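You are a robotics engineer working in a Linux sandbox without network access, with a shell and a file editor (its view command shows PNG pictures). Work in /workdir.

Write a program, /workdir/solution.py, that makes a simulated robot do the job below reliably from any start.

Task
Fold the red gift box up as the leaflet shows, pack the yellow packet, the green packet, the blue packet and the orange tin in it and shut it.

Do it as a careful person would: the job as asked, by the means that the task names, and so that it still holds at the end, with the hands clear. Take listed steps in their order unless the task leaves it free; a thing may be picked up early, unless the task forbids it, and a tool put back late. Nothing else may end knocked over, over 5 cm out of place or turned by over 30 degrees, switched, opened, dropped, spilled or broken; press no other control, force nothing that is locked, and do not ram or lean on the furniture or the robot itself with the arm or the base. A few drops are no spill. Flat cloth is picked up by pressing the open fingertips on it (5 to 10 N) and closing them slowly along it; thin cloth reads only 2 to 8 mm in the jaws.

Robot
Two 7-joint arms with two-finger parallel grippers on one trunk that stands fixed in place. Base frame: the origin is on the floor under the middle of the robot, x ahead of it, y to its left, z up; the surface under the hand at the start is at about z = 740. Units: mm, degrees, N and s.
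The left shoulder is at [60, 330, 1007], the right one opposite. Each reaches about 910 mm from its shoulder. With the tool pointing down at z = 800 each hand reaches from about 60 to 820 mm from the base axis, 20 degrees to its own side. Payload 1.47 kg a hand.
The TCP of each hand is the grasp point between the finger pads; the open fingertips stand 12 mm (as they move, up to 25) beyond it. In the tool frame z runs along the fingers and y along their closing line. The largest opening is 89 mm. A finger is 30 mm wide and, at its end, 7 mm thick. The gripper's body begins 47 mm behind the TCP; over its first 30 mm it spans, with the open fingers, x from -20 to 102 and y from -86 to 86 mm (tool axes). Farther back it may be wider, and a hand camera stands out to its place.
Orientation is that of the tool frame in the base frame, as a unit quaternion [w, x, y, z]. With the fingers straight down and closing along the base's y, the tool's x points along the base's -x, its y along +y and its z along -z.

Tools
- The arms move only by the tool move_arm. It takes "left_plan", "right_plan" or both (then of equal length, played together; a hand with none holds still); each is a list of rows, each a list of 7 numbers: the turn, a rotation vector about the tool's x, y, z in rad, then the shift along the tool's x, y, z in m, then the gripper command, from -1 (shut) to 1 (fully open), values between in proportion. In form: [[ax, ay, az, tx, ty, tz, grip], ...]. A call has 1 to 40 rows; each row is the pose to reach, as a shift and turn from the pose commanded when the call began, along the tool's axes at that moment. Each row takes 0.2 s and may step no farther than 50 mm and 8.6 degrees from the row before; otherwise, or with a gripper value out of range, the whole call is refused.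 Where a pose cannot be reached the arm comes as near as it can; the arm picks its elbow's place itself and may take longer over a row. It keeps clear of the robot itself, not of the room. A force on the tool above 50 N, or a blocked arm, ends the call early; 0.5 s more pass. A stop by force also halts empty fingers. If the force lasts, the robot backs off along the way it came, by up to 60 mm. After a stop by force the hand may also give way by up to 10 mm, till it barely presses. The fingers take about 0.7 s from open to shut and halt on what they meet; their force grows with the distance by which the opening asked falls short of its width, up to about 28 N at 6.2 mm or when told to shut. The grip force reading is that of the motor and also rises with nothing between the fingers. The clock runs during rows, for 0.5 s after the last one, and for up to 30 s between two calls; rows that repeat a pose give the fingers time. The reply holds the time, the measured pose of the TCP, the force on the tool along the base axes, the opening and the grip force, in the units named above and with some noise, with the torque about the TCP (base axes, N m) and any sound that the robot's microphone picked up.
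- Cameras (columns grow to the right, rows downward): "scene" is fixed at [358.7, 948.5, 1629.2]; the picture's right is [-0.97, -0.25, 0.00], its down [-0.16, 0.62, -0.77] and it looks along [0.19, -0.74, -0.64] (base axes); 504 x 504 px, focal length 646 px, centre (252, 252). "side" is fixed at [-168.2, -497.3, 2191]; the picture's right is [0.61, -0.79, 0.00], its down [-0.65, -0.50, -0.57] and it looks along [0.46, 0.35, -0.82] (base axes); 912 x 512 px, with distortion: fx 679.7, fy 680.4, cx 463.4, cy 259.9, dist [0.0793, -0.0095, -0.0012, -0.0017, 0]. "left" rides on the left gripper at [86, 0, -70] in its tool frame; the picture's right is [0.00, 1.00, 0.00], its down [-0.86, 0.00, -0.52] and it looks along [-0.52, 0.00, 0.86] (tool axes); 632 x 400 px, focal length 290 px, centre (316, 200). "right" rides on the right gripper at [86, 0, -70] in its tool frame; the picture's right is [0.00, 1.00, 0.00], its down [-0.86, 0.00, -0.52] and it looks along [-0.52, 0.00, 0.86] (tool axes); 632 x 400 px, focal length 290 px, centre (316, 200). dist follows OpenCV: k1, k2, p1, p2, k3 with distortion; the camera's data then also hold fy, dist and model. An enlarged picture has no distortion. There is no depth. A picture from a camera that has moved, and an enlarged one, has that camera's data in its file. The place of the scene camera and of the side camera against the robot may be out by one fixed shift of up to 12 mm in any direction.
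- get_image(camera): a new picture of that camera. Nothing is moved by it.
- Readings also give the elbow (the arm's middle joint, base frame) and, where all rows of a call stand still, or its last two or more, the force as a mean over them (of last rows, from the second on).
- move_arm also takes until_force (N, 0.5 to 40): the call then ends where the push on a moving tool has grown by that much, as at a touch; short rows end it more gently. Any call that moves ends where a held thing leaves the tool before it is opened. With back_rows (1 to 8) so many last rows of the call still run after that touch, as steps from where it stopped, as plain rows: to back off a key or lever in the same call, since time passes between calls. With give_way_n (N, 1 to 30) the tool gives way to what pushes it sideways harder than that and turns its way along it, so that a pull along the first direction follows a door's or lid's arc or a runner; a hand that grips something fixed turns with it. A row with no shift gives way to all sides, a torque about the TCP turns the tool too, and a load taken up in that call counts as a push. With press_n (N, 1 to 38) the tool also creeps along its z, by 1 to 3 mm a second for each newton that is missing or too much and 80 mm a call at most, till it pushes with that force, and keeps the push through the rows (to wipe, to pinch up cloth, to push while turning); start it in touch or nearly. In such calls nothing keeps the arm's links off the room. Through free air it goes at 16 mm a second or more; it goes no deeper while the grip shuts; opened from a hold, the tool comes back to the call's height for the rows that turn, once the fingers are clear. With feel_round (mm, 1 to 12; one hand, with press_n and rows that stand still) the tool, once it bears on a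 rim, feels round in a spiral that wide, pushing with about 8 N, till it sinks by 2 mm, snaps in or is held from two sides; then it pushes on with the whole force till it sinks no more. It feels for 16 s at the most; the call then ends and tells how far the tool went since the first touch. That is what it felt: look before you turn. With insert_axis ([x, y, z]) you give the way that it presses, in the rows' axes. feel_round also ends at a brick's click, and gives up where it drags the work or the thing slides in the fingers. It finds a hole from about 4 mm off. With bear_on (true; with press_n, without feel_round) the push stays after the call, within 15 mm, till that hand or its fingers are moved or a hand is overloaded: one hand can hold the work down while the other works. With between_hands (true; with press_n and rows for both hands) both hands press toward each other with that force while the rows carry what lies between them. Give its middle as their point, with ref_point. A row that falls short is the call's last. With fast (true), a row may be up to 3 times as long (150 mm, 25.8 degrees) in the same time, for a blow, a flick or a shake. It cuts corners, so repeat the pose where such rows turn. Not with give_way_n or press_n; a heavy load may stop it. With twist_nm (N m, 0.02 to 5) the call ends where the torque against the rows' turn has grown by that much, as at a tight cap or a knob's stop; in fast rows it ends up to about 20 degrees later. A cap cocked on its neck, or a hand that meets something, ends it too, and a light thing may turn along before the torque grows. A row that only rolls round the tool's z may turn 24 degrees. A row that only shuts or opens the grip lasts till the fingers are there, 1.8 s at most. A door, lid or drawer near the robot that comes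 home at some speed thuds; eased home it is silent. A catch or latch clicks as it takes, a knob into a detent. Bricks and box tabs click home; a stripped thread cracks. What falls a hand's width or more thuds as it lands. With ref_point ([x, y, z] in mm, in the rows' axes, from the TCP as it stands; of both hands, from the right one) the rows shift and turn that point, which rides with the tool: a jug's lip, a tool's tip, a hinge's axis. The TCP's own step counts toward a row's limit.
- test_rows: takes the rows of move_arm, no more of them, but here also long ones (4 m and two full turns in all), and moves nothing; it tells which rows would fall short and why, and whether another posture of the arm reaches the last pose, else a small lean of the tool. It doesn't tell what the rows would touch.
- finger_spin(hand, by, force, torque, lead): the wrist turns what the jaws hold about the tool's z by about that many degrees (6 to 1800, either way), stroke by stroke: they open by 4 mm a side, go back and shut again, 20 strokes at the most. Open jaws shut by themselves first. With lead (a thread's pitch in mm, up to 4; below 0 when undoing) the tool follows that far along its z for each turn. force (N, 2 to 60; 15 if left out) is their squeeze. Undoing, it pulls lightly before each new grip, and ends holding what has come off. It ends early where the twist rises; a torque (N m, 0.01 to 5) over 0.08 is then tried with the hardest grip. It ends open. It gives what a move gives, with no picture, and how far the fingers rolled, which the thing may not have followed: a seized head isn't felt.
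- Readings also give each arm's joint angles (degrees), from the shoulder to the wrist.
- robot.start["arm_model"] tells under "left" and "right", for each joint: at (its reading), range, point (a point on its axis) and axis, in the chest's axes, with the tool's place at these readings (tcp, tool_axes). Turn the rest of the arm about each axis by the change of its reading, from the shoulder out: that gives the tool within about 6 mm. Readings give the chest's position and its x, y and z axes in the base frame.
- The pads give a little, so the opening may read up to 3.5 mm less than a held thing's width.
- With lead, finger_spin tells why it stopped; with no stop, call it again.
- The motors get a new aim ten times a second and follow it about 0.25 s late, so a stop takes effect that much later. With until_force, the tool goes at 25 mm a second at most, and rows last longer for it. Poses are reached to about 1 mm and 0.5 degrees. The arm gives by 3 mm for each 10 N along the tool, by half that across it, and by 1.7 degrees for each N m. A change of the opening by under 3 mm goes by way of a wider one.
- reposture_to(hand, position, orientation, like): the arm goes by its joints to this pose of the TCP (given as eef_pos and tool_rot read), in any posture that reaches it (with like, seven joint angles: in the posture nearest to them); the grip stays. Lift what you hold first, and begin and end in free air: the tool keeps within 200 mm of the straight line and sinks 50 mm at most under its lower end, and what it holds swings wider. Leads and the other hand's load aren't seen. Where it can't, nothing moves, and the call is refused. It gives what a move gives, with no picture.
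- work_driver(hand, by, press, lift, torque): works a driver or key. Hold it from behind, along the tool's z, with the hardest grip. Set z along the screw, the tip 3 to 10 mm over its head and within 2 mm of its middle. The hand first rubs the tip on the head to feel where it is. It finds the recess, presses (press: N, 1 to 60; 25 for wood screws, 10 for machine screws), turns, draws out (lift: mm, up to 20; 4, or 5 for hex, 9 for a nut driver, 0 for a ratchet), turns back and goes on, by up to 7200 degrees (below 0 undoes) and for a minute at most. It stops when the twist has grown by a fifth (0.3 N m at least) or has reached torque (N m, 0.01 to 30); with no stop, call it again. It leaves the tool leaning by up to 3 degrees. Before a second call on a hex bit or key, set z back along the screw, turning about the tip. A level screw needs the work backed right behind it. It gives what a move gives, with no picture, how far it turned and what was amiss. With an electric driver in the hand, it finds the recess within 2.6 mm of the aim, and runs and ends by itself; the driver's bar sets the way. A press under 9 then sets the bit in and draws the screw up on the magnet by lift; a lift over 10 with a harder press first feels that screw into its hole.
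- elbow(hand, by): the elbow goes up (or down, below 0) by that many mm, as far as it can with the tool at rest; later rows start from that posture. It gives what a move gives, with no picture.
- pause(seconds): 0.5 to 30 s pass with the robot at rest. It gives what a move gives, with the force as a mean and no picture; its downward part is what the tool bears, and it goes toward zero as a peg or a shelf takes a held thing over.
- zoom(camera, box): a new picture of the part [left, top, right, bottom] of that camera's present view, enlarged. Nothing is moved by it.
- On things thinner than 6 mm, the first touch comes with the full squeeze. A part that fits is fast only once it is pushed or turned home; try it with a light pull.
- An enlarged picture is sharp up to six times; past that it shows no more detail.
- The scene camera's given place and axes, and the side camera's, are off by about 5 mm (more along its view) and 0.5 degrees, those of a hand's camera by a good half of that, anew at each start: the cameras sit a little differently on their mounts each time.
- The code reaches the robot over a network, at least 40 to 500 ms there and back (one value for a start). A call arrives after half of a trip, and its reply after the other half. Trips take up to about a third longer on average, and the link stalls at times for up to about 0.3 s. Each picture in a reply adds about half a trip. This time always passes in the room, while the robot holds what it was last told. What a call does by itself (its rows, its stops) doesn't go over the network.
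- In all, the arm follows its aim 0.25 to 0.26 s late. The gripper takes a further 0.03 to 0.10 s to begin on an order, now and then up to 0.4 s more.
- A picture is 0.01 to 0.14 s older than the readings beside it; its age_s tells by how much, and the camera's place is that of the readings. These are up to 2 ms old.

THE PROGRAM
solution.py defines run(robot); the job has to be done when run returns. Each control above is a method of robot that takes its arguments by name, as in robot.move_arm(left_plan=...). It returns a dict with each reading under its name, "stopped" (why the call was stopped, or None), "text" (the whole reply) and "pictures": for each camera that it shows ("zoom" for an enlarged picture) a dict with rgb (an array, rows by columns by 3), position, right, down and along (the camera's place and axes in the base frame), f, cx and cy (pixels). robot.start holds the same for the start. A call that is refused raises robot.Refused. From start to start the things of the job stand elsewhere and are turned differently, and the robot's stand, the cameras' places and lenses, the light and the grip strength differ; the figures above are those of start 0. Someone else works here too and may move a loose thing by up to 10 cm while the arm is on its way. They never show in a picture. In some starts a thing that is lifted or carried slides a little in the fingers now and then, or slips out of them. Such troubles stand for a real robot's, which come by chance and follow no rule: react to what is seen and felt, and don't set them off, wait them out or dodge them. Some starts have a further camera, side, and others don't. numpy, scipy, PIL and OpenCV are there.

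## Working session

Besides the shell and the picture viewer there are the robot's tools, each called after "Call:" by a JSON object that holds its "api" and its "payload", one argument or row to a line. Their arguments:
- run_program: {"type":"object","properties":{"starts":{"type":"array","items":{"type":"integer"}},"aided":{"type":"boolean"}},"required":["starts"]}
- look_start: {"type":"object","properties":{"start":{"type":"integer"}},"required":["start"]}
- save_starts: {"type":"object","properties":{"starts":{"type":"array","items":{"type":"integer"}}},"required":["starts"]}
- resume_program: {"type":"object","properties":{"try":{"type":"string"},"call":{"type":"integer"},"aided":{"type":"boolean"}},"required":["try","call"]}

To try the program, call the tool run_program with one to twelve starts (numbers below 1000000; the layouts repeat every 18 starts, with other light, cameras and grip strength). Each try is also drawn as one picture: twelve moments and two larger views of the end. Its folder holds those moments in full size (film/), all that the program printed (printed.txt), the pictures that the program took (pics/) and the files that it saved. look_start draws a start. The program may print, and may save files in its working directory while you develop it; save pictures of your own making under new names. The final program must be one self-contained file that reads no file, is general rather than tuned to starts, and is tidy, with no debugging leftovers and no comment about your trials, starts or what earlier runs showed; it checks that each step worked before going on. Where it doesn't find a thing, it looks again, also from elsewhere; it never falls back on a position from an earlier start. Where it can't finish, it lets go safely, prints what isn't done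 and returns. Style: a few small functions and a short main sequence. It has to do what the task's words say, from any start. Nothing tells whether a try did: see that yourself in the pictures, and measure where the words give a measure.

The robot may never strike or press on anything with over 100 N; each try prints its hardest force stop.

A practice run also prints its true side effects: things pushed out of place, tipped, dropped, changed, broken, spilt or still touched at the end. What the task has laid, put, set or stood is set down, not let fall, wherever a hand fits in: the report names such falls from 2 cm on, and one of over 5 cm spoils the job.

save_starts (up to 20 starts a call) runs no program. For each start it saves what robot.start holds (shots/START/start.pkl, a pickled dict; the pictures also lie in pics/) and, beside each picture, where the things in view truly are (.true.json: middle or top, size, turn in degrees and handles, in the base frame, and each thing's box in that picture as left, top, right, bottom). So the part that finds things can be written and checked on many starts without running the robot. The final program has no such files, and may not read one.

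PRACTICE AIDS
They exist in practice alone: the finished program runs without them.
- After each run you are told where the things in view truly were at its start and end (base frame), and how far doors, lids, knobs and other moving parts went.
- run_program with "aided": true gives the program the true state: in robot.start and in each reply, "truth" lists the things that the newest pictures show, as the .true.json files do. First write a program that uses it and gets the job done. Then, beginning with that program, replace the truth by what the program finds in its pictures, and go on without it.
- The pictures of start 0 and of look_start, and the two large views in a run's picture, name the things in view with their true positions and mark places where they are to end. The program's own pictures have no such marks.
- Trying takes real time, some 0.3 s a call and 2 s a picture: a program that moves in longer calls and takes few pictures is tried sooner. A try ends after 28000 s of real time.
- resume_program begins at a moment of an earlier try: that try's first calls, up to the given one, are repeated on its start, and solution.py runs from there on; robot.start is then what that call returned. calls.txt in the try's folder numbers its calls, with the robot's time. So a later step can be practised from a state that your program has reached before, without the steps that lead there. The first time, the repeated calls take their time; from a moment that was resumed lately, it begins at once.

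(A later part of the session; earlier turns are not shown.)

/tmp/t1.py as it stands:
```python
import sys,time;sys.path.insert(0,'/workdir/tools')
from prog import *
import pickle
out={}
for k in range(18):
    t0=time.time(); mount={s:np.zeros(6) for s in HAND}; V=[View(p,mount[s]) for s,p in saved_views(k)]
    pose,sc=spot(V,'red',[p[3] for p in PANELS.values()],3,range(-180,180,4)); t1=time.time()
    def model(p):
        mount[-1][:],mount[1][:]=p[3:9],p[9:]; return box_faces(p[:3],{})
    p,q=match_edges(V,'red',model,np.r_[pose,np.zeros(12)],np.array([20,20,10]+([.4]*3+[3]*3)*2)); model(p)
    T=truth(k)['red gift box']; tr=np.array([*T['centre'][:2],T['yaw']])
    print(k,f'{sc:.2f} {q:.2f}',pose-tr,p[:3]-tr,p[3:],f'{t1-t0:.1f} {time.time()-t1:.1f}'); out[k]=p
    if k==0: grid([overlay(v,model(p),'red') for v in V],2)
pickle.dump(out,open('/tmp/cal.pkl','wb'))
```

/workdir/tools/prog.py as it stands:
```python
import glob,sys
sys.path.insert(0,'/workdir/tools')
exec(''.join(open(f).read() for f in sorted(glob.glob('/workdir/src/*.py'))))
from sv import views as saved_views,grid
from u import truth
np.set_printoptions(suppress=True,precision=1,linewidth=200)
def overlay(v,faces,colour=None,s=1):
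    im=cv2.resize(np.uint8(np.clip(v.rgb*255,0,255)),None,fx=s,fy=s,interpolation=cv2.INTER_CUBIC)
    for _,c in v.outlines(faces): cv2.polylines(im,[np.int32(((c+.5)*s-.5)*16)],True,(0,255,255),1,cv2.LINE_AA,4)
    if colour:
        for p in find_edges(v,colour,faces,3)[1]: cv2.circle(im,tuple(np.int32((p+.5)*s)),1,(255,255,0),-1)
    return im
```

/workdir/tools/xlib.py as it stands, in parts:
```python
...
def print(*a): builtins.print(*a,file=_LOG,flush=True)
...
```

```bash
cd /workdir && cat tools/build.sh && wc -l src/*.py solution.py && cat dev/trace.py dev/t1.py
```

```text
#!/bin/sh
cd /workdir; cat src/*.py "$@" > solution.py; python -c "import ast;ast.parse(open('solution.py').read())"
   222 src/a_arms.py
   235 src/b_vision.py
   188 src/c_look.py
   272 src/d_tray.py
   195 src/e_lid.py
   195 src/f_pack.py
    33 src/g_main.py
  1340 solution.py
  2680 total

# ---- dev tracing
import sys as _sys,pickle as _pk
_LOG=open('log.txt','w'); _T={}; _N=[0]; _ST={}
np.set_printoptions(suppress=True,precision=1,linewidth=250)
def log(*a): print(*a,file=_LOG,flush=True)
_f=lambda v:'('+' '.join(f'{x:.0f}' for x in v)+')'
_g=lambda v:'('+' '.join(f'{x:.1f}' for x in v)+')'
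_AB={'front':'front wall','ridge':'wall top','inner':'inner wall','back':'back wall','flap':'lid flap','wing':'lid wing'}
def _tn(n): return _AB.get(n,n) if isinstance(n,str) else HAND[n[1]]+' '+_AB.get(n[0],n[0])
def _who():
    f=_sys._getframe(2); n=[]
    while f and len(n)<2:
        if f.f_code.co_name not in ('move','go','call','_call','lift','<lambda>','until','travel','pause','_move','_look'): n.append(f.f_code.co_name+(':%d'%f.f_lineno if not n else ''))
        f=f.f_back
    return '<'.join(n)
_oc=Rig.call
def _call(s,name,**a):
    _ST[_N[0]]=dict(box=s.box.copy(),folds=dict(s.folds),aim={h:(p.copy(),r.as_quat()) for h,(p,r) in s.aim.items()},opening=dict(s.opening),clicks=s.clicks,goods=dict(s.goods),who=_who())
    _N[0]+=1
    try: r=_oc(s,name,**a)
    except s.robot.Refused as e:
        log(f'!! #{_N[0]} refused',name,e,_who()); raise
    for t in r.get('truth',[]): _T[t['name'].replace('red gift box ','')]=t
    s._seen={t['name'].replace('red gift box ','') for t in r.get('truth',[])}
    if name in('move_arm','reposture_to','pause'):
        odd=[l for l in r['text'].split('\n') if not l.startswith(('time','left_','right_','chest','left joints','right joints','stops so far','truth')) and 'as much as was asked' not in l]
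        if odd: log(f'!! #{_N[0]}',_who(),' / '.join(l[:170] for l in odd))
    return r
Rig.call=_call
_om=Rig.move; _last={}
def _angles(s,full=False):
    out=[]
    for n,t in _T.items():
        if 'now' in t and n in s._seen and (abs(t['now']-_last.get(n,0))>1.5 or full and abs(t['now'])>1.5):
            out.append(''.join(w[0] for w in n.split()).upper()+f"={t['now']:.0f}"); _last[n]=t['now']
    return ' '.join(out)
def _err(pose):
    b=_T.get('red gift box')
    return _g([*from_base(pose,b['centre'])[:2],wrap(b['yaw']-pose[2])])+(f" tilt{b['tilt']}" if b.get('tilt') else '') if b else ''
def _move(s,paths,**k):
    r=_om(s,paths,**k)
    log(f"  #{_N[0]} t{s.reading['time']:.0f} {_who()}",*[f"{HAND[h][0]}{_f(s.at(h).tip)}F{_f(s.force(h))}g{s.gap(h):.0f}" for h in HAND if h in paths or np.linalg.norm(s.force(h))>3],_angles(s),'box',_err(s.box),'touch' if r else '')
    return r
Rig.move=_move
_ol=look; _ome=match_edges; _q=[0]
def match_edges(*a,**k):
    r=_ome(*a,**k); _q[0]=r[1]; return r
def look(rig,*loose,**k):
    before=(rig.box.copy(),dict(rig.folds))
    try: p=_ol(rig,*loose,**k)
    finally: _pk.dump(([(v.picture,v.mount) for v in rig.views],before,loose,dict(_T)),open(f'look{_N[0]:03d}.pkl','wb'))
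    log(f"LOOK #{_N[0]} t{rig.reading['time']:.0f} {_who()} at {_f(p)} q={_q[0]:.2f} err",_err(p),*[f"{_tn(n)}={rig.folds[n]:.0f}/{_T.get(_tn(n),{}).get('now',-99):.0f}" for n in loose],'|',_angles(rig,True))
    return p

def dump(rig): _pk.dump((_ST,rig.mount,rig.camera,rig.table and tuple(rig.table)),open('state.pkl','wb'))
def resumed(robot):
    import base64,zlib
    st,mount,camera,table,n=_pk.loads(zlib.decompress(base64.b64decode(_STATE))); rig=Rig(robot); _N[0]=n
    rig.mount,rig.camera,rig.table=mount,camera,Table(*table); st.pop('who'); aim=st.pop('aim'); rig.__dict__.update(st)
    for h,(p,q) in aim.items():
        if np.linalg.norm(rig.measured(h)[0]-p)<35: rig.aim[h]=(p,Rotation.from_quat(q))
    return rig
_omw=measure_wings
def measure_wings(rig):
    _omw(rig); log(f"LOOK #{_N[0]} wings q={_q[0]:.2f}",*[f"{rig.folds[n]:.0f}/{_T.get(_tn(n),{}).get('now',-99):.0f}" for n in WINGS])
_GN={'yellow':'yellow packet','green':'green packet','blue':'blue packet','orange':'orange tin'}
_ong=note_goods
def note_goods(rig,views):
    seen=_ong(rig,views)
    def e(n):
        t=_T.get(_GN[n]); p=rig.goods[n]
        return n[0]+_f(from_base(rig.box,[*p[:2],TABLE])[:2])+(_f([*(p[:2]-t['centre'][:2]),t['centre'][2]-749,0 if n=='orange' else wrap(2*(p[2]-t['yaw']))/2]) if t else '')
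    log(f"GOODS #{_N[0]} t{rig.reading['time']:.0f} {_who()}",*map(e,seen)); _pk.dump(([(v.picture,v.mount) for v in views],dict(_T)),open(f'goods{_N[0]:03d}.pkl','wb'))
    return seen
_opg=plan_grasp
def plan_grasp(rig,name):
    g=_opg(rig,name); w=over_goods(rig,name,*g[:3])
    log(f"PLAN {name} tip{_g(g.grip.tip)} w{g.grip.gap} lean{np.degrees(np.arcsin(g.grip.rot.apply(EX)[2])):.0f} yaw{yaw_of(RIGHT,w.rot):.0f} open{g.opening} slot{g.slot} yaw{yaw_of(RIGHT,in_slot(g.grip,g.slot).rot):.0f} strain {strain(rig,w):.0f} {strain(rig,in_slot(g.grip,g.slot)):.0f}")
    return g
_ofb=fit_box
def fit_box(views,pose,folds,loose):
    v=_ofb(views,pose,folds,loose)
    if _sys._getframe(1).f_code.co_name=='measure_lid':
        log(f'LOOK #{_N[0]} lid q={_q[0]:.2f}',v,_T.get('lid',{}).get('now'),_T.get('back wall',{}).get('now')); _pk.dump(([(w.picture,w.mount) for w in views],(pose,folds),loose,dict(_T)),open(f'look{_N[0]:03d}.pkl','wb'))
    return v

_oh=hands_off
def hands_off(rig): log('FAILED',_sys.exc_info()[1]); _oh(rig)
_orun=run; _oi=Rig.__init__; _R=[]
def _init(s,r): _oi(s,r); _R.append(s)
Rig.__init__=_init
def run(robot):
    try: _orun(robot); log('END',_angles(_R[0],True))
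    finally: dump(_R[0])
```

```bash
cd /workdir && cat src/a_arms.py src/g_main.py
```

```text
"""Folds the red gift box, packs the three packets and the tin in it, and shuts it.

Places are given in the box's frame: origin on the table under the middle of its floor,
X to its right, Y toward its lid, Z up. Lengths are in mm, angles in degrees.
A hand is named by its side, LEFT = -1 or RIGHT = +1, so that steps can be mirrored.
"""
import re
from collections import namedtuple
from itertools import permutations, product

import cv2
import numpy as np
from scipy.optimize import least_squares
from scipy.spatial.transform import Rotation

TABLE = 740.0
LEFT, RIGHT = -1, 1
HAND = {LEFT: "left", RIGHT: "right"}
SHOULDER = {side: np.array([60, -330 * side, 1007]) for side in HAND}
EX, EY, EZ = np.eye(3)
GIVE = 0.68  # mm by which the arm yields to each newton


class Failed(Exception):
    """A step did not work."""


# ---------------------------------------------------------------- geometry

def cs(angle):
    return np.cos(np.radians(angle)), np.sin(np.radians(angle))


def spin(axis, angle):
    return Rotation.from_rotvec(np.radians(angle) * np.asarray(axis, float))


def wrap(angle, low=-180):
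    return (angle - low) % 360 + low


def to_base(pose, points):
    """Points of a thing that lies on the table at pose (x, y, turn), in the base frame."""
    return spin(EZ, pose[2]).apply(points) + [pose[0], pose[1], TABLE]


def from_base(pose, points):
    return spin(EZ, -pose[2]).apply(np.asarray(points) - [pose[0], pose[1], TABLE])


def tool(side, yaw, out=0, back=0):
    """Fingers down. Yaw 0, 90, 180, 270: the camera is in front, inside, behind, outside.
    The wrist leans to its own side by out and toward the lid by back."""
    down = Rotation.from_matrix([[0, -1, 0], [-1, 0, 0], [0, 0, -1]])
    return spin([-back, side * out, 0], 1) * spin(EZ, -side * yaw) * down


def yaw_of(side, rot):
    camera = rot.apply(EX)
    return wrap(np.degrees(np.arctan2(-side * camera[0], -camera[1])), -40)


def jaw_axis(rot, toward):
    axis = rot.apply(EY)
    return axis * np.sign(axis @ toward)


def tip_length(gap):
    """How far the fingertips stand beyond the TCP at this opening."""
    return np.sqrt(55 ** 2 - (gap / 2 - 9) ** 2) - 29.9


# ---------------------------------------------------------------- arms

Way = namedtuple("Way", "tip rot gap", defaults=(None, None, None))
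STAY = Way()


class Rig:
    """Both arms, driven by the point between the fingertips in the box's frame."""

    def __init__(self, robot):
        self.robot = robot
        self.reading = dict(robot.start)
        self.box = np.array([0.0, 0.0, -90.0])
        self.folds = dict.fromkeys(PANELS, 0)
        self.mount = {side: np.zeros(6) for side in HAND}
        self.camera = {}
        self.views, self.goods, self.table = [], {}, None
        self.aim = {side: self.measured(side) for side in HAND}
        self.opening = {side: min(self.gap(side), 89) for side in HAND}
        self.clicks = 0

    def call(self, name, **args):
        reply = getattr(self.robot, name)(**args)
        self.reading.update(reply)
        self.clicks += reply["text"].count("click")
        return reply

    def pause(self, seconds):
        self.call("pause", seconds=seconds)

    def frame(self):
        return spin(EZ, self.box[2])

    def measured(self, side):
        w, x, y, z = self.reading[HAND[side] + "_tool_rot"]
        return np.array(self.reading[HAND[side] + "_eef_pos"]), Rotation.from_quat([x, y, z, w])

    def gap(self, side):
        return self.reading[HAND[side] + "_finger_gap"]

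    def force(self, side):
        return self.frame().inv().apply(self.reading[HAND[side] + "_force"])

    def _way(self, position, rot, gap):
        tip = from_base(self.box, position + rot.apply(EZ) * tip_length(gap))
        return Way(tip, self.frame().inv() * rot, gap)

    def _tcp(self, way):
        rot = self.frame() * way.rot
        return to_base(self.box, way.tip) - rot.apply(EZ) * tip_length(way.gap), rot

    def at(self, side):
        """Where the fingertips are."""
        return self._way(*self.measured(side), self.gap(side))

    def told(self, side):
        """Where the fingertips were last sent."""
        return self._way(*self.aim[side], self.opening[side])

    def _fill(self, way, before):
        tip, rot, gap = (old if new is None else new for new, old in zip(Way(*way), before))
        return Way(np.asarray(tip, float), rot, gap)

    def _steps(self, paths, speed, turn):
        """Cuts the paths into rows of 0.2 s; each row holds a waypoint for every moving hand."""
        here, rows = {side: self.told(side) for side in paths}, []
        for i in range(max(map(len, paths.values()))):
            there = {s: self._fill(path[min(i, len(path) - 1)], here[s]) for s, path in paths.items()}
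            turns = {s: (here[s].rot.inv() * there[s].rot).as_rotvec() for s in paths}
            count = int(np.ceil(max(max(np.linalg.norm(there[s].tip - here[s].tip) / speed * 5,
                                        np.degrees(np.linalg.norm(turns[s])) / turn * 5,
                                        abs(there[s].gap - here[s].gap) / 22, 1) for s in paths) - 1e-6))
            for t in np.arange(1, count + 1) / count:
                rows.append({s: Way(a.tip + t * (there[s].tip - a.tip), a.rot * Rotation.from_rotvec(t * turns[s]),
                                    a.gap + t * (there[s].gap - a.gap)) for s, a in here.items()})
            here = there
        return rows

    def _row(self, side, way):
        (start, start_rot), (position, rot) = self.aim[side], self._tcp(way)
        back = start_rot.inv()
        grip = float(np.clip(way.gap / 44.5 - 1, -1, 1))
        return [*(back * rot).as_rotvec(), *back.apply(position - start) / 1000, grip]

    def _settle(self, side, way, reply, pressing):
        """Keeps track of the pose that the arm is commanded to."""
        position, rot = self.measured(side)
        load = np.array(self.reading[HAND[side] + "_force"])
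        self.aim[side], self.opening[side] = self._tcp(way), way.gap
        astray = np.linalg.norm(position - self.aim[side][0]) > 4.5 and np.linalg.norm(load) < 1.8
        if "now the measured" in (reply["stopped"] or ""):
            self.aim[side] = position, rot
        elif reply["stopped"] or astray or pressing or "out of reach" in reply["text"]:
            self.aim[side] = position - 0.6 * load, rot

    def move(self, paths, speed=150, turn=40, carrying=False, **options):
        """Plays {side: waypoints} together and returns why the move stopped, if it did. A row that
        falls short, or card that slips off a pushing finger, ends a call but not the move."""
        rows, catch_up, stops = self._steps(paths, speed, turn), [], 0
        while rows:
            part = (catch_up + rows)[:40]
            plans = {HAND[s] + "_plan": [self._row(s, row[s]) for row in part] for s in paths}
            reply = self.call("move_arm", **plans, **options)
            for side in paths:
                self._settle(side, part[-1][side], reply, "press_n" in options)
            stopped = reply["stopped"]
            stops += bool(stopped)
            if stopped and len(paths) == 1:
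                self._settle(-side, self.told(-side), reply, True)
            if stopped and (carrying or options or stops > 9 or "left the tool" not in stopped):
                return stopped
            cut = re.search(r"(?:stopped in|arm can:) row (\d+)", reply["text"])
            played = max((int(cut[1]) if cut else len(part)) - len(catch_up), 1)
            rows = rows[min(played, len(rows) - 1) if stopped else played:]
            catch_up = self._steps({s: [rows[0][s]] for s in paths}, speed, turn)[:-1] if rows else []
        return None

    def go(self, side, *ways, **options):
        return self.move({side: ways}, **options)

    def travel(self, side, way):
        """Goes through free air to a waypoint and arrives with the elbow up."""
        here = self.told(side)
        way = self._fill(way, here)
        if abs(way.gap - here.gap) > 1:
            self.go(side, Way(gap=way.gap))
        position, rot = self._tcp(way)
        wrist = position - 200 * rot.apply(EZ) - SHOULDER[side]
        swing = np.degrees(np.arctan2(side * wrist[1], wrist[0]))
        x, y, z, w = rot.as_quat()
        try:
            self.call("reposture_to", hand=HAND[side], position=position.tolist(), orientation=[w, x, y, z],
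                      like=[swing, 5, 0, 110, 0, 75, swing + yaw_of(side, spin(EZ, 90) * rot) - 180])
            self.aim[side] = position, rot
        except self.robot.Refused:
            start, end = yaw_of(side, here.rot), yaw_of(side, way.rot)
            self.go(side, *[Way(here.tip + t * (way.tip - here.tip), tool(side, start + t * (end - start)))
                            for t in (0.25, 0.5, 0.75) if abs(end - start) > 120], way)

    def lift(self, side, z=100):
        tip = self.told(side).tip
        if tip[2] < z - 5:
            self.go(side, Way([*tip[:2], z]))

    def view(self, side):
        """Takes a picture; the camera's place is reckoned from the hand's, which is known better."""
        picture = self.call("get_image", camera=HAND[side])["pictures"][HAND[side]]
        position, rot = self.measured(side)
        offset = self.camera.setdefault(side, rot.inv().apply(picture["position"] - position))
        return View({**picture, "position": position + rot.apply(offset)}, self.mount[side])


# ---------------------------------------------------------------- the job

def shut(rig):
    def again():
        if rig.folds["flap"] < 65:
            fold_flap(rig)
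        shut_lid(rig)

    until(lambda: rig.folds["back"] + rig.folds["lid"] > 175, again, "the lid does not stay shut")


def hands_off(rig):
    """Sets down whatever is carried and takes both hands away."""
    for side in HAND:
        if rig.gap(side) > max(rig.opening[side] + 5, 35):
            rig.go(side, Way([*rig.told(side).tip[:2], 3]), until_force=3)
        back_out(rig, side, min(rig.gap(side) + 35, 89), 70)
    for side in HAND:
        park(rig, side)


def run(robot):
    rig = Rig(robot)
    steps = [("lay the blank straight", lambda rig: square_blank(rig, survey(rig))), ("fold the tray", fold_tray),
             ("fold the back wall and the lid", fold_lid), ("pack the goods", pack), ("shut the box", shut)]
    for i, (_, step) in enumerate(steps):
        try:
            step(rig)
        except (Failed, robot.Refused) as trouble:
            print(f"Stopped: {trouble}. Not done: {', '.join(what for what, _ in steps[i:])}.")
            return hands_off(rig)
```

```bash
cd /workdir && cat > tools/names.py <<'E'
import symtable,builtins,ast,sys
src=open('/workdir/solution.py').read()
top=symtable.symtable(src,'s','exec')
defined={s.get_name() for s in top.get_symbols() if s.is_assigned() or s.is_imported() or s.is_namespace()}|set(dir(builtins))
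used=set()
def walk(t):
    for s in t.get_symbols():
        if s.is_referenced() and (s.is_global() or t is top):
            used.add(s.get_name())
            if s.get_name() not in defined: print('UNDEFINED',s.get_name(),'in',t.get_name())
        if t is not top and t.get_type()=='function' and s.is_local() and not s.is_referenced() and not s.get_name().startswith(('_','.')):
            def free(c): return any(s.get_name() in [x.get_name() for x in k.get_symbols() if x.is_free()] or free(k) for k in c.get_children())
            if not free(t): print('unused local',s.get_name(),'in',t.get_name())
    for c in t.get_children(): walk(c)
walk(top)
print('unused globals',sorted(defined-used-set(dir(builtins))))
tree=ast.parse(src); sig={n.name:n for n in tree.body if isinstance(n,ast.FunctionDef)}
for n in ast.walk(tree):
    if isinstance(n,ast.Call) and isinstance(n.func,ast.Name) and n.func.id in sig and not any(isinstance(a,ast.Starred) for a in n.args):
        a=sig[n.func.id].args; k=len(n.args)+len(n.keywords)
        if k<len(a.args)-len(a.defaults) or (not a.vararg and len(n.args)>len(a.args)): print('ARGS',n.func.id,n.lineno)
E
python tools/names.py; tools/build.sh dev/trace.py dev/t1.py
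```

```text
unused local self in _fill
unused local self in _steps
unused local i in _steps
unused local t in _steps
unused local start in travel
unused local end in travel
unused local foot in goods_faces
unused local colour in spot
unused local z in spot
unused local colour in match_area
unused local colour in match_edges
unused local views in note_goods
unused local way in drag
unused local spot in genexpr
unused local lifted in prise
unused local rolling in roll_front
unused local x in genexpr
unused local y in genexpr
unused local angle in genexpr
unused globals ['_', 'run']
```

Call:
{"api": "run_program", "payload": {
  "starts": [18,19,21,22,24,30]
}}

```text
start 18: the program ran to its end; ended at 1092 s after 488 calls; force stops 0; side effects: none; picture: runs/070_start18/film.png
truly, at the start (base frame, mm): red gift box middle [554.0, 146.0, 741.0], turned -91.0 degrees; yellow packet middle [700.0, -90.0, 749.0], turned -161.0 degrees; red gift box inside top [556.0, 146.0, 743.0], turned -91.0 degrees; green packet middle [490.0, -92.0, 749.0], turned -72.0 degrees; blue packet middle [393.0, -120.0, 749.0], turned 62.0 degrees; orange tin middle [686.0, -182.0, 749.0], turned 95.0 degrees; herb basket middle [519.0, -275.0, 767.0], turned 90.0 degrees; riser stem middle [634.0, -285.0, 822.0], turned 90.0 degrees; spreader disc middle [414.0, -280.0, 748.0], turned 90.0 degrees; red tea plaque middle [384.0, -390.0, 766.0], turned -90.0 degrees; red gift box wall top middle [433.0, 148.0, 741.0], turned to -0.0 degrees (shut 90.0, open 0.0); red gift box front wall middle [460.0, 147.0, 741.0], turned to -0.0 degrees (shut 90.0, open 0.0); red gift box inner wall middle [405.0, 148.0, 741.0], turned to -0.0 degrees (shut 90.0, open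 0.0); red gift box right front ear middle [457.0, 21.0, 741.0], turned to -0.0 degrees (shut 90.0, open 0.0); red gift box right side middle [552.0, 20.0, 741.0], turned to 0.0 degrees (shut 90.0, open 0.0); brass gourd urn middle [536.0, -481.0, 814.0], turned -90.0 degrees
truly, at the end (base frame, mm): red gift box middle [420.0, 115.0, 741.0], turned -87.0 degrees; yellow packet middle [457.0, 116.0, 752.0], turned 94.0 degrees; red gift box inside top [422.0, 115.0, 743.0], turned -87.0 degrees; green packet middle [417.0, 175.0, 752.0], turned 4.0 degrees; blue packet middle [425.0, 51.0, 752.0], turned 3.0 degrees; orange tin middle [401.0, 112.0, 752.0], turned 174.0 degrees; red gift box left lid wing middle [420.0, 212.0, 772.0], turned to 90.6 degrees (shut 90.0, open 0.0); red gift box right lid wing middle [429.0, 19.0, 772.0], turned to 93.2 degrees (shut 90.0, open 0.0); red gift box left side middle [415.0, 216.0, 766.0], turned to 89.5 degrees (shut 90.0, open 0.0); red gift box right side middle [425.0, 13.0, 766.0], turned to 89.5 degrees (shut 90.0, open 0.0); red gift box left front ear middle [351.0, 184.0, 766.0], turned to 89.6 degrees (shut 90.0, open 0.0); red gift box left back ear middle [483.0, 192.0, 766.0], turned to 89.4 degrees (shut 90.0, open 0.0); red gift box right back ear middle [490.0, 44.0, 766.0], turned to 89.4 degrees (shut 90.0, open 0.0); red gift box right front ear middle [358.0, 39.0, 766.0], turned to 89.6 degrees (shut 90.0, open 0.0); red gift box lid middle [427.0, 115.0, 790.0], turned to 92.9 degrees (shut 90.0, open 0.0); red gift box wall top middle [354.0, 112.0, 791.0], turned to 87.5 degrees (shut 90.0, open 0.0)
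truly, parts that move: red gift box wall top turns from 90 (shut) to 0 (open) degrees: -0 at the start, -0.1 to 97.5 on the way, 87.5 at the end; red gift box front wall turns from 90 (shut) to 0 (open) degrees: -0 at the start, -0.1 to 90.5 on the way, 89.4 at the end; red gift box inner wall turns from 90 (shut) to 0 (open) degrees: -0 at the start, -0 to 109 on the way, 91.7 at the end; red gift box right front ear turns from 90 (shut) to 0 (open) degrees: -0 at the start, -0.9 to 147.3 on the way, 89.6 at the end; red gift box right side turns from 90 (shut) to 0 (open) degrees: 0 at the start, 0 to 134.7 on the way, 89.5 at the end; red gift box left front ear turns from 90 (shut) to 0 (open) degrees: -0 at the start, -2.2 to 146.1 on the way, 89.6 at the end; red gift box left side turns from 90 (shut) to 0 (open) degrees: 0 at the start, 0 to 135.4 on the way, 89.5 at the end; red gift box left back ear turns from 90 (shut) to 0 (open) degrees: 0 at the start, -2.1 to 151.2 on the way, 89.4 at the end

start 19: the program ran to its end; ended at 900 s after 380 calls; force stops 0; side effects: none; picture: runs/070_start19/film.png
truly, at the start (base frame, mm): red gift box middle [545.0, 238.0, 741.0], turned -79.0 degrees; yellow packet middle [440.0, 5.0, 749.0], turned -23.0 degrees; red gift box inside top [547.0, 239.0, 743.0], turned -79.0 degrees; green packet middle [526.0, 13.0, 749.0], turned -80.0 degrees; blue packet middle [667.0, -24.0, 749.0], turned -27.0 degrees; orange tin middle [799.0, 18.0, 749.0], turned -82.0 degrees; red gift box left side middle [521.0, 362.0, 741.0], turned to 0.0 degrees (shut 90.0, open 0.0); red gift box left front ear middle [428.0, 343.0, 741.0], turned to -0.0 degrees (shut 90.0, open 0.0); red gift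 box left back ear middle [612.0, 380.0, 741.0], turned to 0.0 degrees (shut 90.0, open 0.0); red gift box front wall middle [454.0, 220.0, 741.0], turned to -0.0 degrees (shut 90.0, open 0.0); red gift box back wall middle [637.0, 257.0, 741.0], turned to -0.0 degrees (shut 90.0, open 0.0); red gift box left lid wing middle [704.0, 388.0, 741.0], turned to 0.0 degrees (shut 90.0, open 0.0); spreader disc middle [464.0, -130.0, 748.0], turned 90.0 degrees; red gift box wall top middle [426.0, 215.0, 741.0], turned to -0.0 degrees (shut 90.0, open 0.0); red gift box inner wall middle [399.0, 209.0, 741.0], turned to -0.0 degrees (shut 90.0, open 0.0); red tea plaque middle [434.0, -240.0, 766.0], turned -90.0 degrees
truly, at the end (base frame, mm): red gift box middle [458.0, 214.0, 741.0], turned -90.0 degrees; yellow packet middle [498.0, 213.0, 752.0], turned 88.0 degrees; red gift box inside top [460.0, 214.0, 743.0], turned -90.0 degrees; blue packet middle [460.0, 150.0, 752.0], turned 0.0 degrees; orange tin middle [439.0, 211.0, 752.0], turned 38.0 degrees; red gift box left lid wing middle [462.0, 310.0, 772.0], turned to 92.3 degrees (shut 90.0, open 0.0); red gift box right lid wing middle [462.0, 118.0, 772.0], turned to 94.1 degrees (shut 90.0, open 0.0); red gift box left side middle [458.0, 316.0, 766.0], turned to 89.5 degrees (shut 90.0, open 0.0); red gift box right side middle [458.0, 112.0, 766.0], turned to 89.5 degrees (shut 90.0, open 0.0); red gift box left front ear middle [392.0, 286.0, 766.0], turned to 89.6 degrees (shut 90.0, open 0.0); red gift box left back ear middle [524.0, 288.0, 766.0], turned to 89.4 degrees (shut 90.0, open 0.0); red gift box lid middle [465.0, 214.0, 791.0], turned to 92.3 degrees (shut 90.0, open 0.0); red gift box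 wall top middle [392.0, 214.0, 791.0], turned to 88.9 degrees (shut 90.0, open 0.0); red gift box lid flap middle [400.0, 214.0, 771.0], turned to 87.3 degrees (shut 90.0, open 0.0); red gift box inner wall middle [396.0, 214.0, 767.0], turned to 90.3 degrees (shut 90.0, open 0.0); spreader disc middle [464.0, -130.0, 748.0], turned 90.0 degrees
truly, parts that move: red gift box left side turns from 90 (shut) to 0 (open) degrees: 0 at the start, 0 to 135.6 on the way, 89.5 at the end; red gift box left front ear turns from 90 (shut) to 0 (open) degrees: -0 at the start, -2.4 to 147.2 on the way, 89.6 at the end; red gift box left back ear turns from 90 (shut) to 0 (open) degrees: 0 at the start, -2.4 to 151.7 on the way, 89.4 at the end; red gift box front wall turns from 90 (shut) to 0 (open) degrees: -0 at the start, -0.1 to 90.6 on the way, 89.4 at the end; red gift box back wall turns from 90 (shut) to 0 (open) degrees: -0 at the start, -1.5 to 71.3 on the way, 16 at the end; red gift box left lid wing turns from 90 (shut) to 0 (open) degrees: 0 at the start, 0 to 158 on the way, 92.3 at the end; red gift box wall top turns from 90 (shut) to 0 (open) degrees: -0 at the start, -0 to 98.6 on the way, 88.9 at the end; red gift box inner wall turns from 90 (shut) to 0 (open) degrees: -0 at the start, -0 to 109.1 on the way, 90.3 at the end

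start 21: the program ran to its end; ended at 855 s after 377 calls; force stops 0; side effects: none; picture: runs/070_start21/film.png
truly, at the start (base frame, mm): red gift box middle [555.0, 78.0, 741.0], turned -87.0 degrees; yellow packet middle [477.0, -179.0, 749.0], turned 141.0 degrees; red gift box inside top [556.0, 79.0, 743.0], turned -87.0 degrees; green packet middle [658.0, -131.0, 749.0], turned -136.0 degrees; blue packet middle [372.0, -101.0, 749.0], turned -69.0 degrees; orange tin middle [794.0, -156.0, 749.0], turned 172.0 degrees; red gift box left front ear middle [453.0, 199.0, 741.0], turned to -0.0 degrees (shut 90.0, open 0.0); red gift box wall top middle [433.0, 72.0, 741.0], turned to -0.0 degrees (shut 90.0, open 0.0); red gift box front wall middle [461.0, 73.0, 741.0], turned to -0.0 degrees (shut 90.0, open 0.0); red gift box inner wall middle [406.0, 71.0, 741.0], turned to -0.0 degrees (shut 90.0, open 0.0); red gift box left side middle [548.0, 204.0, 741.0], turned to 0.0 degrees (shut 90.0, open 0.0); spreader disc middle [414.0, -280.0, 748.0], turned 90.0 degrees; red gift box right front ear middle [466.0, -52.0, 741.0], turned to -0.0 degrees (shut 90.0, open 0.0); red tea plaque middle [384.0, -390.0, 766.0], turned -90.0 degrees; herb basket middle [519.0, -275.0, 767.0], turned 90.0 degrees; red gift box left back ear middle [641.0, 209.0, 741.0], turned to 0.0 degrees (shut 90.0, open 0.0)
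truly, at the end (base frame, mm): red gift box middle [424.0, 106.0, 741.0], turned -89.0 degrees; yellow packet middle [465.0, 103.0, 752.0], turned -90.0 degrees; red gift box inside top [426.0, 106.0, 743.0], turned -89.0 degrees; green packet middle [426.0, 166.0, 752.0], turned -178.0 degrees; blue packet middle [428.0, 44.0, 752.0], turned 2.0 degrees; orange tin middle [407.0, 102.0, 752.0], turned -17.0 degrees; red gift box left lid wing middle [426.0, 203.0, 772.0], turned to 91.0 degrees (shut 90.0, open 0.0); red gift box right lid wing middle [431.0, 10.0, 772.0], turned to 93.4 degrees (shut 90.0, open 0.0); red gift box left side middle [422.0, 208.0, 766.0], turned to 89.5 degrees (shut 90.0, open 0.0); red gift box right side middle [427.0, 4.0, 766.0], turned to 89.5 degrees (shut 90.0, open 0.0); red gift box left back ear middle [489.0, 182.0, 766.0], turned to 89.4 degrees (shut 90.0, open 0.0); red gift box left front ear middle [357.0, 177.0, 766.0], turned to 89.6 degrees (shut 90.0, open 0.0); red gift box right front ear middle [360.0, 32.0, 766.0], turned to 89.6 degrees (shut 90.0, open 0.0); red gift box right back ear middle [492.0, 33.0, 766.0], turned to 89.4 degrees (shut 90.0, open 0.0); red gift box lid middle [432.0, 106.0, 791.0], turned to 92.4 degrees (shut 90.0, open 0.0); red gift box wall top middle [358.0, 105.0, 791.0], turned to 83.8 degrees (shut 90.0, open 0.0)
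truly, parts that move: red gift box left front ear turns from 90 (shut) to 0 (open) degrees: -0 at the start, -3.9 to 144.9 on the way, 89.6 at the end; red gift box wall top turns from 90 (shut) to 0 (open) degrees: -0 at the start, -0.1 to 92.9 on the way, 83.8 at the end; red gift box front wall turns from 90 (shut) to 0 (open) degrees: -0 at the start, -0.1 to 90.8 on the way, 89.4 at the end; red gift box inner wall turns from 90 (shut) to 0 (open) degrees: -0 at the start, -0 to 123.1 on the way, 95.3 at the end; red gift box left side turns from 90 (shut) to 0 (open) degrees: 0 at the start, 0 to 136.4 on the way, 89.5 at the end; red gift box right front ear turns from 90 (shut) to 0 (open) degrees: -0 at the start, -3.4 to 148.6 on the way, 89.6 at the end; red gift box left back ear turns from 90 (shut) to 0 (open) degrees: 0 at the start, -3.9 to 153.6 on the way, 89.4 at the end; red gift box right side turns from 90 (shut) to 0 (open) degrees: 0 at the start, 0 to 136.2 on the way, 89.5 at the end

start 22: the program ran to its end; ended at 952 s after 419 calls; force stops 0; side effects: none; picture: runs/070_start22/film.png
truly, at the start (base frame, mm): red gift box middle [481.0, 223.0, 741.0], turned -85.0 degrees; yellow packet middle [459.0, -12.0, 749.0], turned 104.0 degrees; red gift box inside top [483.0, 223.0, 743.0], turned -85.0 degrees; green packet middle [567.0, -30.0, 749.0], turned -92.0 degrees; blue packet middle [657.0, -52.0, 749.0], turned -76.0 degrees; orange tin middle [755.0, 28.0, 749.0], turned -158.0 degrees; spreader disc middle [464.0, -130.0, 748.0], turned 90.0 degrees; herb basket middle [569.0, -125.0, 767.0], turned 90.0 degrees; red gift box front wall middle [388.0, 215.0, 741.0], turned to -0.0 degrees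 (shut 90.0, open 0.0); red gift box wall top middle [360.0, 213.0, 741.0], turned to -0.0 degrees (shut 90.0, open 0.0); red gift box inner wall middle [333.0, 211.0, 741.0], turned to -0.0 degrees (shut 90.0, open 0.0); red tea plaque middle [434.0, -240.0, 766.0], turned -90.0 degrees; red gift box left front ear middle [377.0, 341.0, 741.0], turned to -0.0 degrees (shut 90.0, open 0.0); red gift box left side middle [471.0, 349.0, 741.0], turned to 0.0 degrees (shut 90.0, open 0.0); red gift box right front ear middle [397.0, 90.0, 741.0], turned to -0.0 degrees (shut 90.0, open 0.0); riser stem middle [684.0, -135.0, 822.0], turned 90.0 degrees
truly, at the end (base frame, mm): red gift box middle [453.0, 215.0, 741.0], turned -89.0 degrees; yellow packet middle [491.0, 212.0, 752.0], turned -89.0 degrees; red gift box inside top [455.0, 215.0, 743.0], turned -89.0 degrees; green packet middle [452.0, 275.0, 752.0], turned 1.0 degrees; blue packet middle [455.0, 147.0, 752.0], turned 1.0 degrees; orange tin middle [435.0, 210.0, 752.0], turned -20.0 degrees; red gift box left lid wing middle [455.0, 311.0, 772.0], turned to 92.2 degrees (shut 90.0, open 0.0); red gift box right lid wing middle [459.0, 118.0, 772.0], turned to 90.8 degrees (shut 90.0, open 0.0); red gift box left side middle [451.0, 316.0, 766.0], turned to 89.5 degrees (shut 90.0, open 0.0); red gift box right side middle [455.0, 113.0, 766.0], turned to 89.5 degrees (shut 90.0, open 0.0); red gift box left back ear middle [518.0, 290.0, 766.0], turned to 89.4 degrees (shut 90.0, open 0.0); red gift box left front ear middle [386.0, 286.0, 766.0], turned to 89.6 degrees (shut 90.0, open 0.0); red gift box right front ear middle [389.0, 141.0, 766.0], turned to 89.6 degrees (shut 90.0, open 0.0); red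 gift box right back ear middle [521.0, 142.0, 766.0], turned to 89.4 degrees (shut 90.0, open 0.0); red gift box lid middle [460.0, 215.0, 791.0], turned to 92.4 degrees (shut 90.0, open 0.0); red gift box wall top middle [387.0, 213.0, 791.0], turned to 85.7 degrees (shut 90.0, open 0.0)
truly, parts that move: red gift box front wall turns from 90 (shut) to 0 (open) degrees: -0 at the start, -0.1 to 90.8 on the way, 89.4 at the end; red gift box wall top turns from 90 (shut) to 0 (open) degrees: -0 at the start, -0.1 to 92.6 on the way, 85.7 at the end; red gift box inner wall turns from 90 (shut) to 0 (open) degrees: -0 at the start, -0 to 123.4 on the way, 93.4 at the end; red gift box left front ear turns from 90 (shut) to 0 (open) degrees: -0 at the start, -2.3 to 146.5 on the way, 89.6 at the end; red gift box left side turns from 90 (shut) to 0 (open) degrees: 0 at the start, 0 to 135.5 on the way, 89.5 at the end; red gift box right front ear turns from 90 (shut) to 0 (open) degrees: -0 at the start, -0.2 to 145 on the way, 89.6 at the end; red gift box back wall turns from 90 (shut) to 0 (open) degrees: -0 at the start, -1.4 to 71 on the way, 46.1 at the end; red gift box left back ear turns from 90 (shut) to 0 (open) degrees: 0 at the start, -2.3 to 151.3 on the way, 89.4 at the end

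start 24: the program ran to its end; ended at 818 s after 377 calls; force stops 0; side effects: none; picture: runs/070_start24/film.png
truly, at the start (base frame, mm): red gift box middle [467.0, 225.0, 741.0], turned -85.0 degrees; yellow packet middle [383.0, -18.0, 749.0], turned 157.0 degrees; red gift box inside top [468.0, 226.0, 743.0], turned -85.0 degrees; green packet middle [509.0, 8.0, 749.0], turned 54.0 degrees; blue packet middle [634.0, 36.0, 749.0], turned -66.0 degrees; orange tin middle [734.0, 31.0, 749.0], turned -49.0 degrees; spreader disc middle [414.0, -130.0, 748.0], turned 90.0 degrees; red tea plaque middle [384.0, -240.0, 766.0], turned -90.0 degrees; herb basket middle [519.0, -125.0, 767.0], turned 90.0 degrees; red gift box left front ear middle [361.0, 343.0, 741.0], turned to -0.0 degrees (shut 90.0, open 0.0); red gift box front wall middle [373.0, 217.0, 741.0], turned to -0.0 degrees (shut 90.0, open 0.0); red gift box wall top middle [346.0, 215.0, 741.0], turned to -0.0 degrees (shut 90.0, open 0.0); red gift box inner wall middle [318.0, 212.0, 741.0], turned to -0.0 degrees (shut 90.0, open 0.0); red gift box left side middle [456.0, 351.0, 741.0], turned to 0.0 degrees (shut 90.0, open 0.0); red gift box right front ear middle [383.0, 92.0, 741.0], turned to -0.0 degrees (shut 90.0, open 0.0); riser stem middle [634.0, -135.0, 822.0], turned 90.0 degrees
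truly, at the end (base frame, mm): red gift box middle [424.0, 227.0, 741.0], turned -89.0 degrees; yellow packet middle [460.0, 225.0, 752.0], turned -89.0 degrees; red gift box inside top [426.0, 227.0, 743.0], turned -89.0 degrees; green packet middle [425.0, 289.0, 752.0], turned -179.0 degrees; blue packet middle [426.0, 162.0, 752.0], turned 1.0 degrees; orange tin middle [407.0, 225.0, 752.0], turned 71.0 degrees; red gift box left lid wing middle [427.0, 324.0, 772.0], turned to 89.8 degrees (shut 90.0, open 0.0); red gift box right lid wing middle [429.0, 131.0, 772.0], turned to 92.2 degrees (shut 90.0, open 0.0); red gift box left side middle [423.0, 329.0, 766.0], turned to 89.6 degrees (shut 90.0, open 0.0); red gift box right side middle [425.0, 125.0, 766.0], turned to 89.6 degrees (shut 90.0, open 0.0); red gift box left back ear middle [489.0, 302.0, 766.0], turned to 89.4 degrees (shut 90.0, open 0.0); red gift box right front ear middle [359.0, 154.0, 766.0], turned to 89.6 degrees (shut 90.0, open 0.0); red gift box left front ear middle [357.0, 299.0, 766.0], turned to 89.6 degrees (shut 90.0, open 0.0); red gift box right back ear middle [491.0, 154.0, 766.0], turned to 89.4 degrees (shut 90.0, open 0.0); red gift box lid middle [431.0, 227.0, 790.0], turned to 92.7 degrees (shut 90.0, open 0.0); red gift box wall top middle [358.0, 226.0, 791.0], turned to 82.6 degrees (shut 90.0, open 0.0)
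truly, parts that move: red gift box left front ear turns from 90 (shut) to 0 (open) degrees: -0 at the start, -0.4 to 147.5 on the way, 89.6 at the end; red gift box front wall turns from 90 (shut) to 0 (open) degrees: -0 at the start, -0.1 to 90.8 on the way, 89.5 at the end; red gift box wall top turns from 90 (shut) to 0 (open) degrees: -0 at the start, -0 to 92.2 on the way, 82.6 at the end; red gift box inner wall turns from 90 (shut) to 0 (open) degrees: -0 at the start, -0 to 123 on the way, 96.5 at the end; red gift box left side turns from 90 (shut) to 0 (open) degrees: 0 at the start, 0 to 134.4 on the way, 89.6 at the end; red gift box right front ear turns from 90 (shut) to 0 (open) degrees: -0 at the start, -2.1 to 148.1 on the way, 89.6 at the end; red gift box back wall turns from 90 (shut) to 0 (open) degrees: -0 at the start, -1.7 to 70.7 on the way, 15.8 at the end; red gift box left back ear turns from 90 (shut) to 0 (open) degrees: 0 at the start, -0.4 to 148.9 on the way, 89.4 at the end

start 30: the program ran to its end; ended at 810 s after 382 calls; force stops 0; side effects: none; picture: runs/070_start30/film.png
truly, at the start (base frame, mm): red gift box middle [552.0, 278.0, 741.0], turned -93.0 degrees; yellow packet middle [378.0, 16.0, 749.0], turned -47.0 degrees; red gift box inside top [554.0, 278.0, 743.0], turned -93.0 degrees; green packet middle [478.0, -47.0, 749.0], turned -175.0 degrees; blue packet middle [538.0, 67.0, 749.0], turned -162.0 degrees; orange tin middle [618.0, -42.0, 749.0], turned 82.0 degrees; red gift box wall top middle [431.0, 285.0, 741.0], turned to -0.0 degrees (shut 90.0, open 0.0); red gift box front wall middle [459.0, 283.0, 741.0], turned to -0.0 degrees (shut 90.0, open 0.0); red gift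 box inner wall middle [403.0, 287.0, 741.0], turned to -0.0 degrees (shut 90.0, open 0.0); red gift box right front ear middle [450.0, 158.0, 741.0], turned to -0.0 degrees (shut 90.0, open 0.0); red gift box left front ear middle [465.0, 409.0, 741.0], turned to -0.0 degrees (shut 90.0, open 0.0); red gift box right side middle [545.0, 152.0, 741.0], turned to 0.0 degrees (shut 90.0, open 0.0); red gift box left side middle [559.0, 404.0, 741.0], turned to 0.0 degrees (shut 90.0, open 0.0); red gift box back wall middle [646.0, 273.0, 741.0], turned to -0.0 degrees (shut 90.0, open 0.0); spreader disc middle [414.0, -130.0, 748.0], turned 90.0 degrees; herb basket middle [519.0, -125.0, 767.0], turned 90.0 degrees
truly, at the end (base frame, mm): red gift box middle [424.0, 236.0, 741.0], turned -89.0 degrees; yellow packet middle [463.0, 233.0, 752.0], turned -89.0 degrees; red gift box inside top [426.0, 236.0, 743.0], turned -89.0 degrees; green packet middle [426.0, 298.0, 752.0], turned 1.0 degrees; blue packet middle [427.0, 169.0, 752.0], turned 1.0 degrees; red gift box left lid wing middle [427.0, 332.0, 772.0], turned to 91.3 degrees (shut 90.0, open 0.0); red gift box right lid wing middle [430.0, 140.0, 772.0], turned to 93.8 degrees (shut 90.0, open 0.0); red gift box left side middle [423.0, 337.0, 766.0], turned to 89.5 degrees (shut 90.0, open 0.0); red gift box right side middle [426.0, 134.0, 766.0], turned to 89.5 degrees (shut 90.0, open 0.0); red gift box left back ear middle [489.0, 311.0, 766.0], turned to 89.4 degrees (shut 90.0, open 0.0); red gift box left front ear middle [357.0, 307.0, 766.0], turned to 89.6 degrees (shut 90.0, open 0.0); red gift box right front ear middle [360.0, 162.0, 766.0], turned to 89.6 degrees (shut 90.0, open 0.0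); red gift box right back ear middle [492.0, 162.0, 766.0], turned to 89.4 degrees (shut 90.0, open 0.0); red gift box lid middle [432.0, 236.0, 791.0], turned to 92.4 degrees (shut 90.0, open 0.0); red gift box wall top middle [358.0, 235.0, 791.0], turned to 88.0 degrees (shut 90.0, open 0.0); red gift box lid flap middle [367.0, 235.0, 771.0], turned to 87.3 degrees (shut 90.0, open 0.0)
truly, parts that move: red gift box wall top turns from 90 (shut) to 0 (open) degrees: -0 at the start, -0 to 97.7 on the way, 88 at the end; red gift box front wall turns from 90 (shut) to 0 (open) degrees: -0 at the start, -0.1 to 90.5 on the way, 89.4 at the end; red gift box inner wall turns from 90 (shut) to 0 (open) degrees: -0 at the start, -0 to 108.6 on the way, 91.2 at the end; red gift box right front ear turns from 90 (shut) to 0 (open) degrees: -0 at the start, -0.7 to 147.5 on the way, 89.6 at the end; red gift box left front ear turns from 90 (shut) to 0 (open) degrees: -0 at the start, -2.7 to 144.8 on the way, 89.6 at the end; red gift box right side turns from 90 (shut) to 0 (open) degrees: 0 at the start, -0.1 to 134.5 on the way, 89.5 at the end; red gift box left side turns from 90 (shut) to 0 (open) degrees: 0 at the start, 0 to 135.8 on the way, 89.5 at the end; red gift box back wall turns from 90 (shut) to 0 (open) degrees: -0 at the start, -1.4 to 71.8 on the way, 16.8 at the end
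```

```bash
cd /workdir && tools/lk 070 'FAIL|END|!!' 150
```

```text
== 070_start18
!! #124 squeeze_walls:814<lock_front stopped in row 4 (right hand): the held thing left the tool; the commanded pose is now the measured one
!! #125 squeeze_walls:814<lock_front stopped in row 3 (right hand): the held thing left the tool; the commanded pose is now the measured one
!! #135 bear_down:664<press_ridge heard: click, click
!! #421 carry:1259<put_in stopped in row 8 (right hand): the held thing left the tool; the commanded pose is now the measured one
END 
== 070_start19
!! #123 roll_front:800<lock_front stopped in row 9 (right hand): the held thing left the tool; the commanded pose is now the measured one
!! #133 bear_down:664<press_ridge heard: click, click
END 
== 070_start21
!! #136 seat_tabs:837<lock_front heard: click, click
END 
== 070_start22
!! #145 seat_tabs:837<lock_front heard: click, click / stopped in row 7 (right hand): the held thing left the tool; the commanded pose is now the meas
END 
== 070_start24
!! #135 bear_down:664<press_ridge heard: click, click
END 
== 070_start30
!! #138 press_ridge:827<seat_tabs heard: click, click
END 
```

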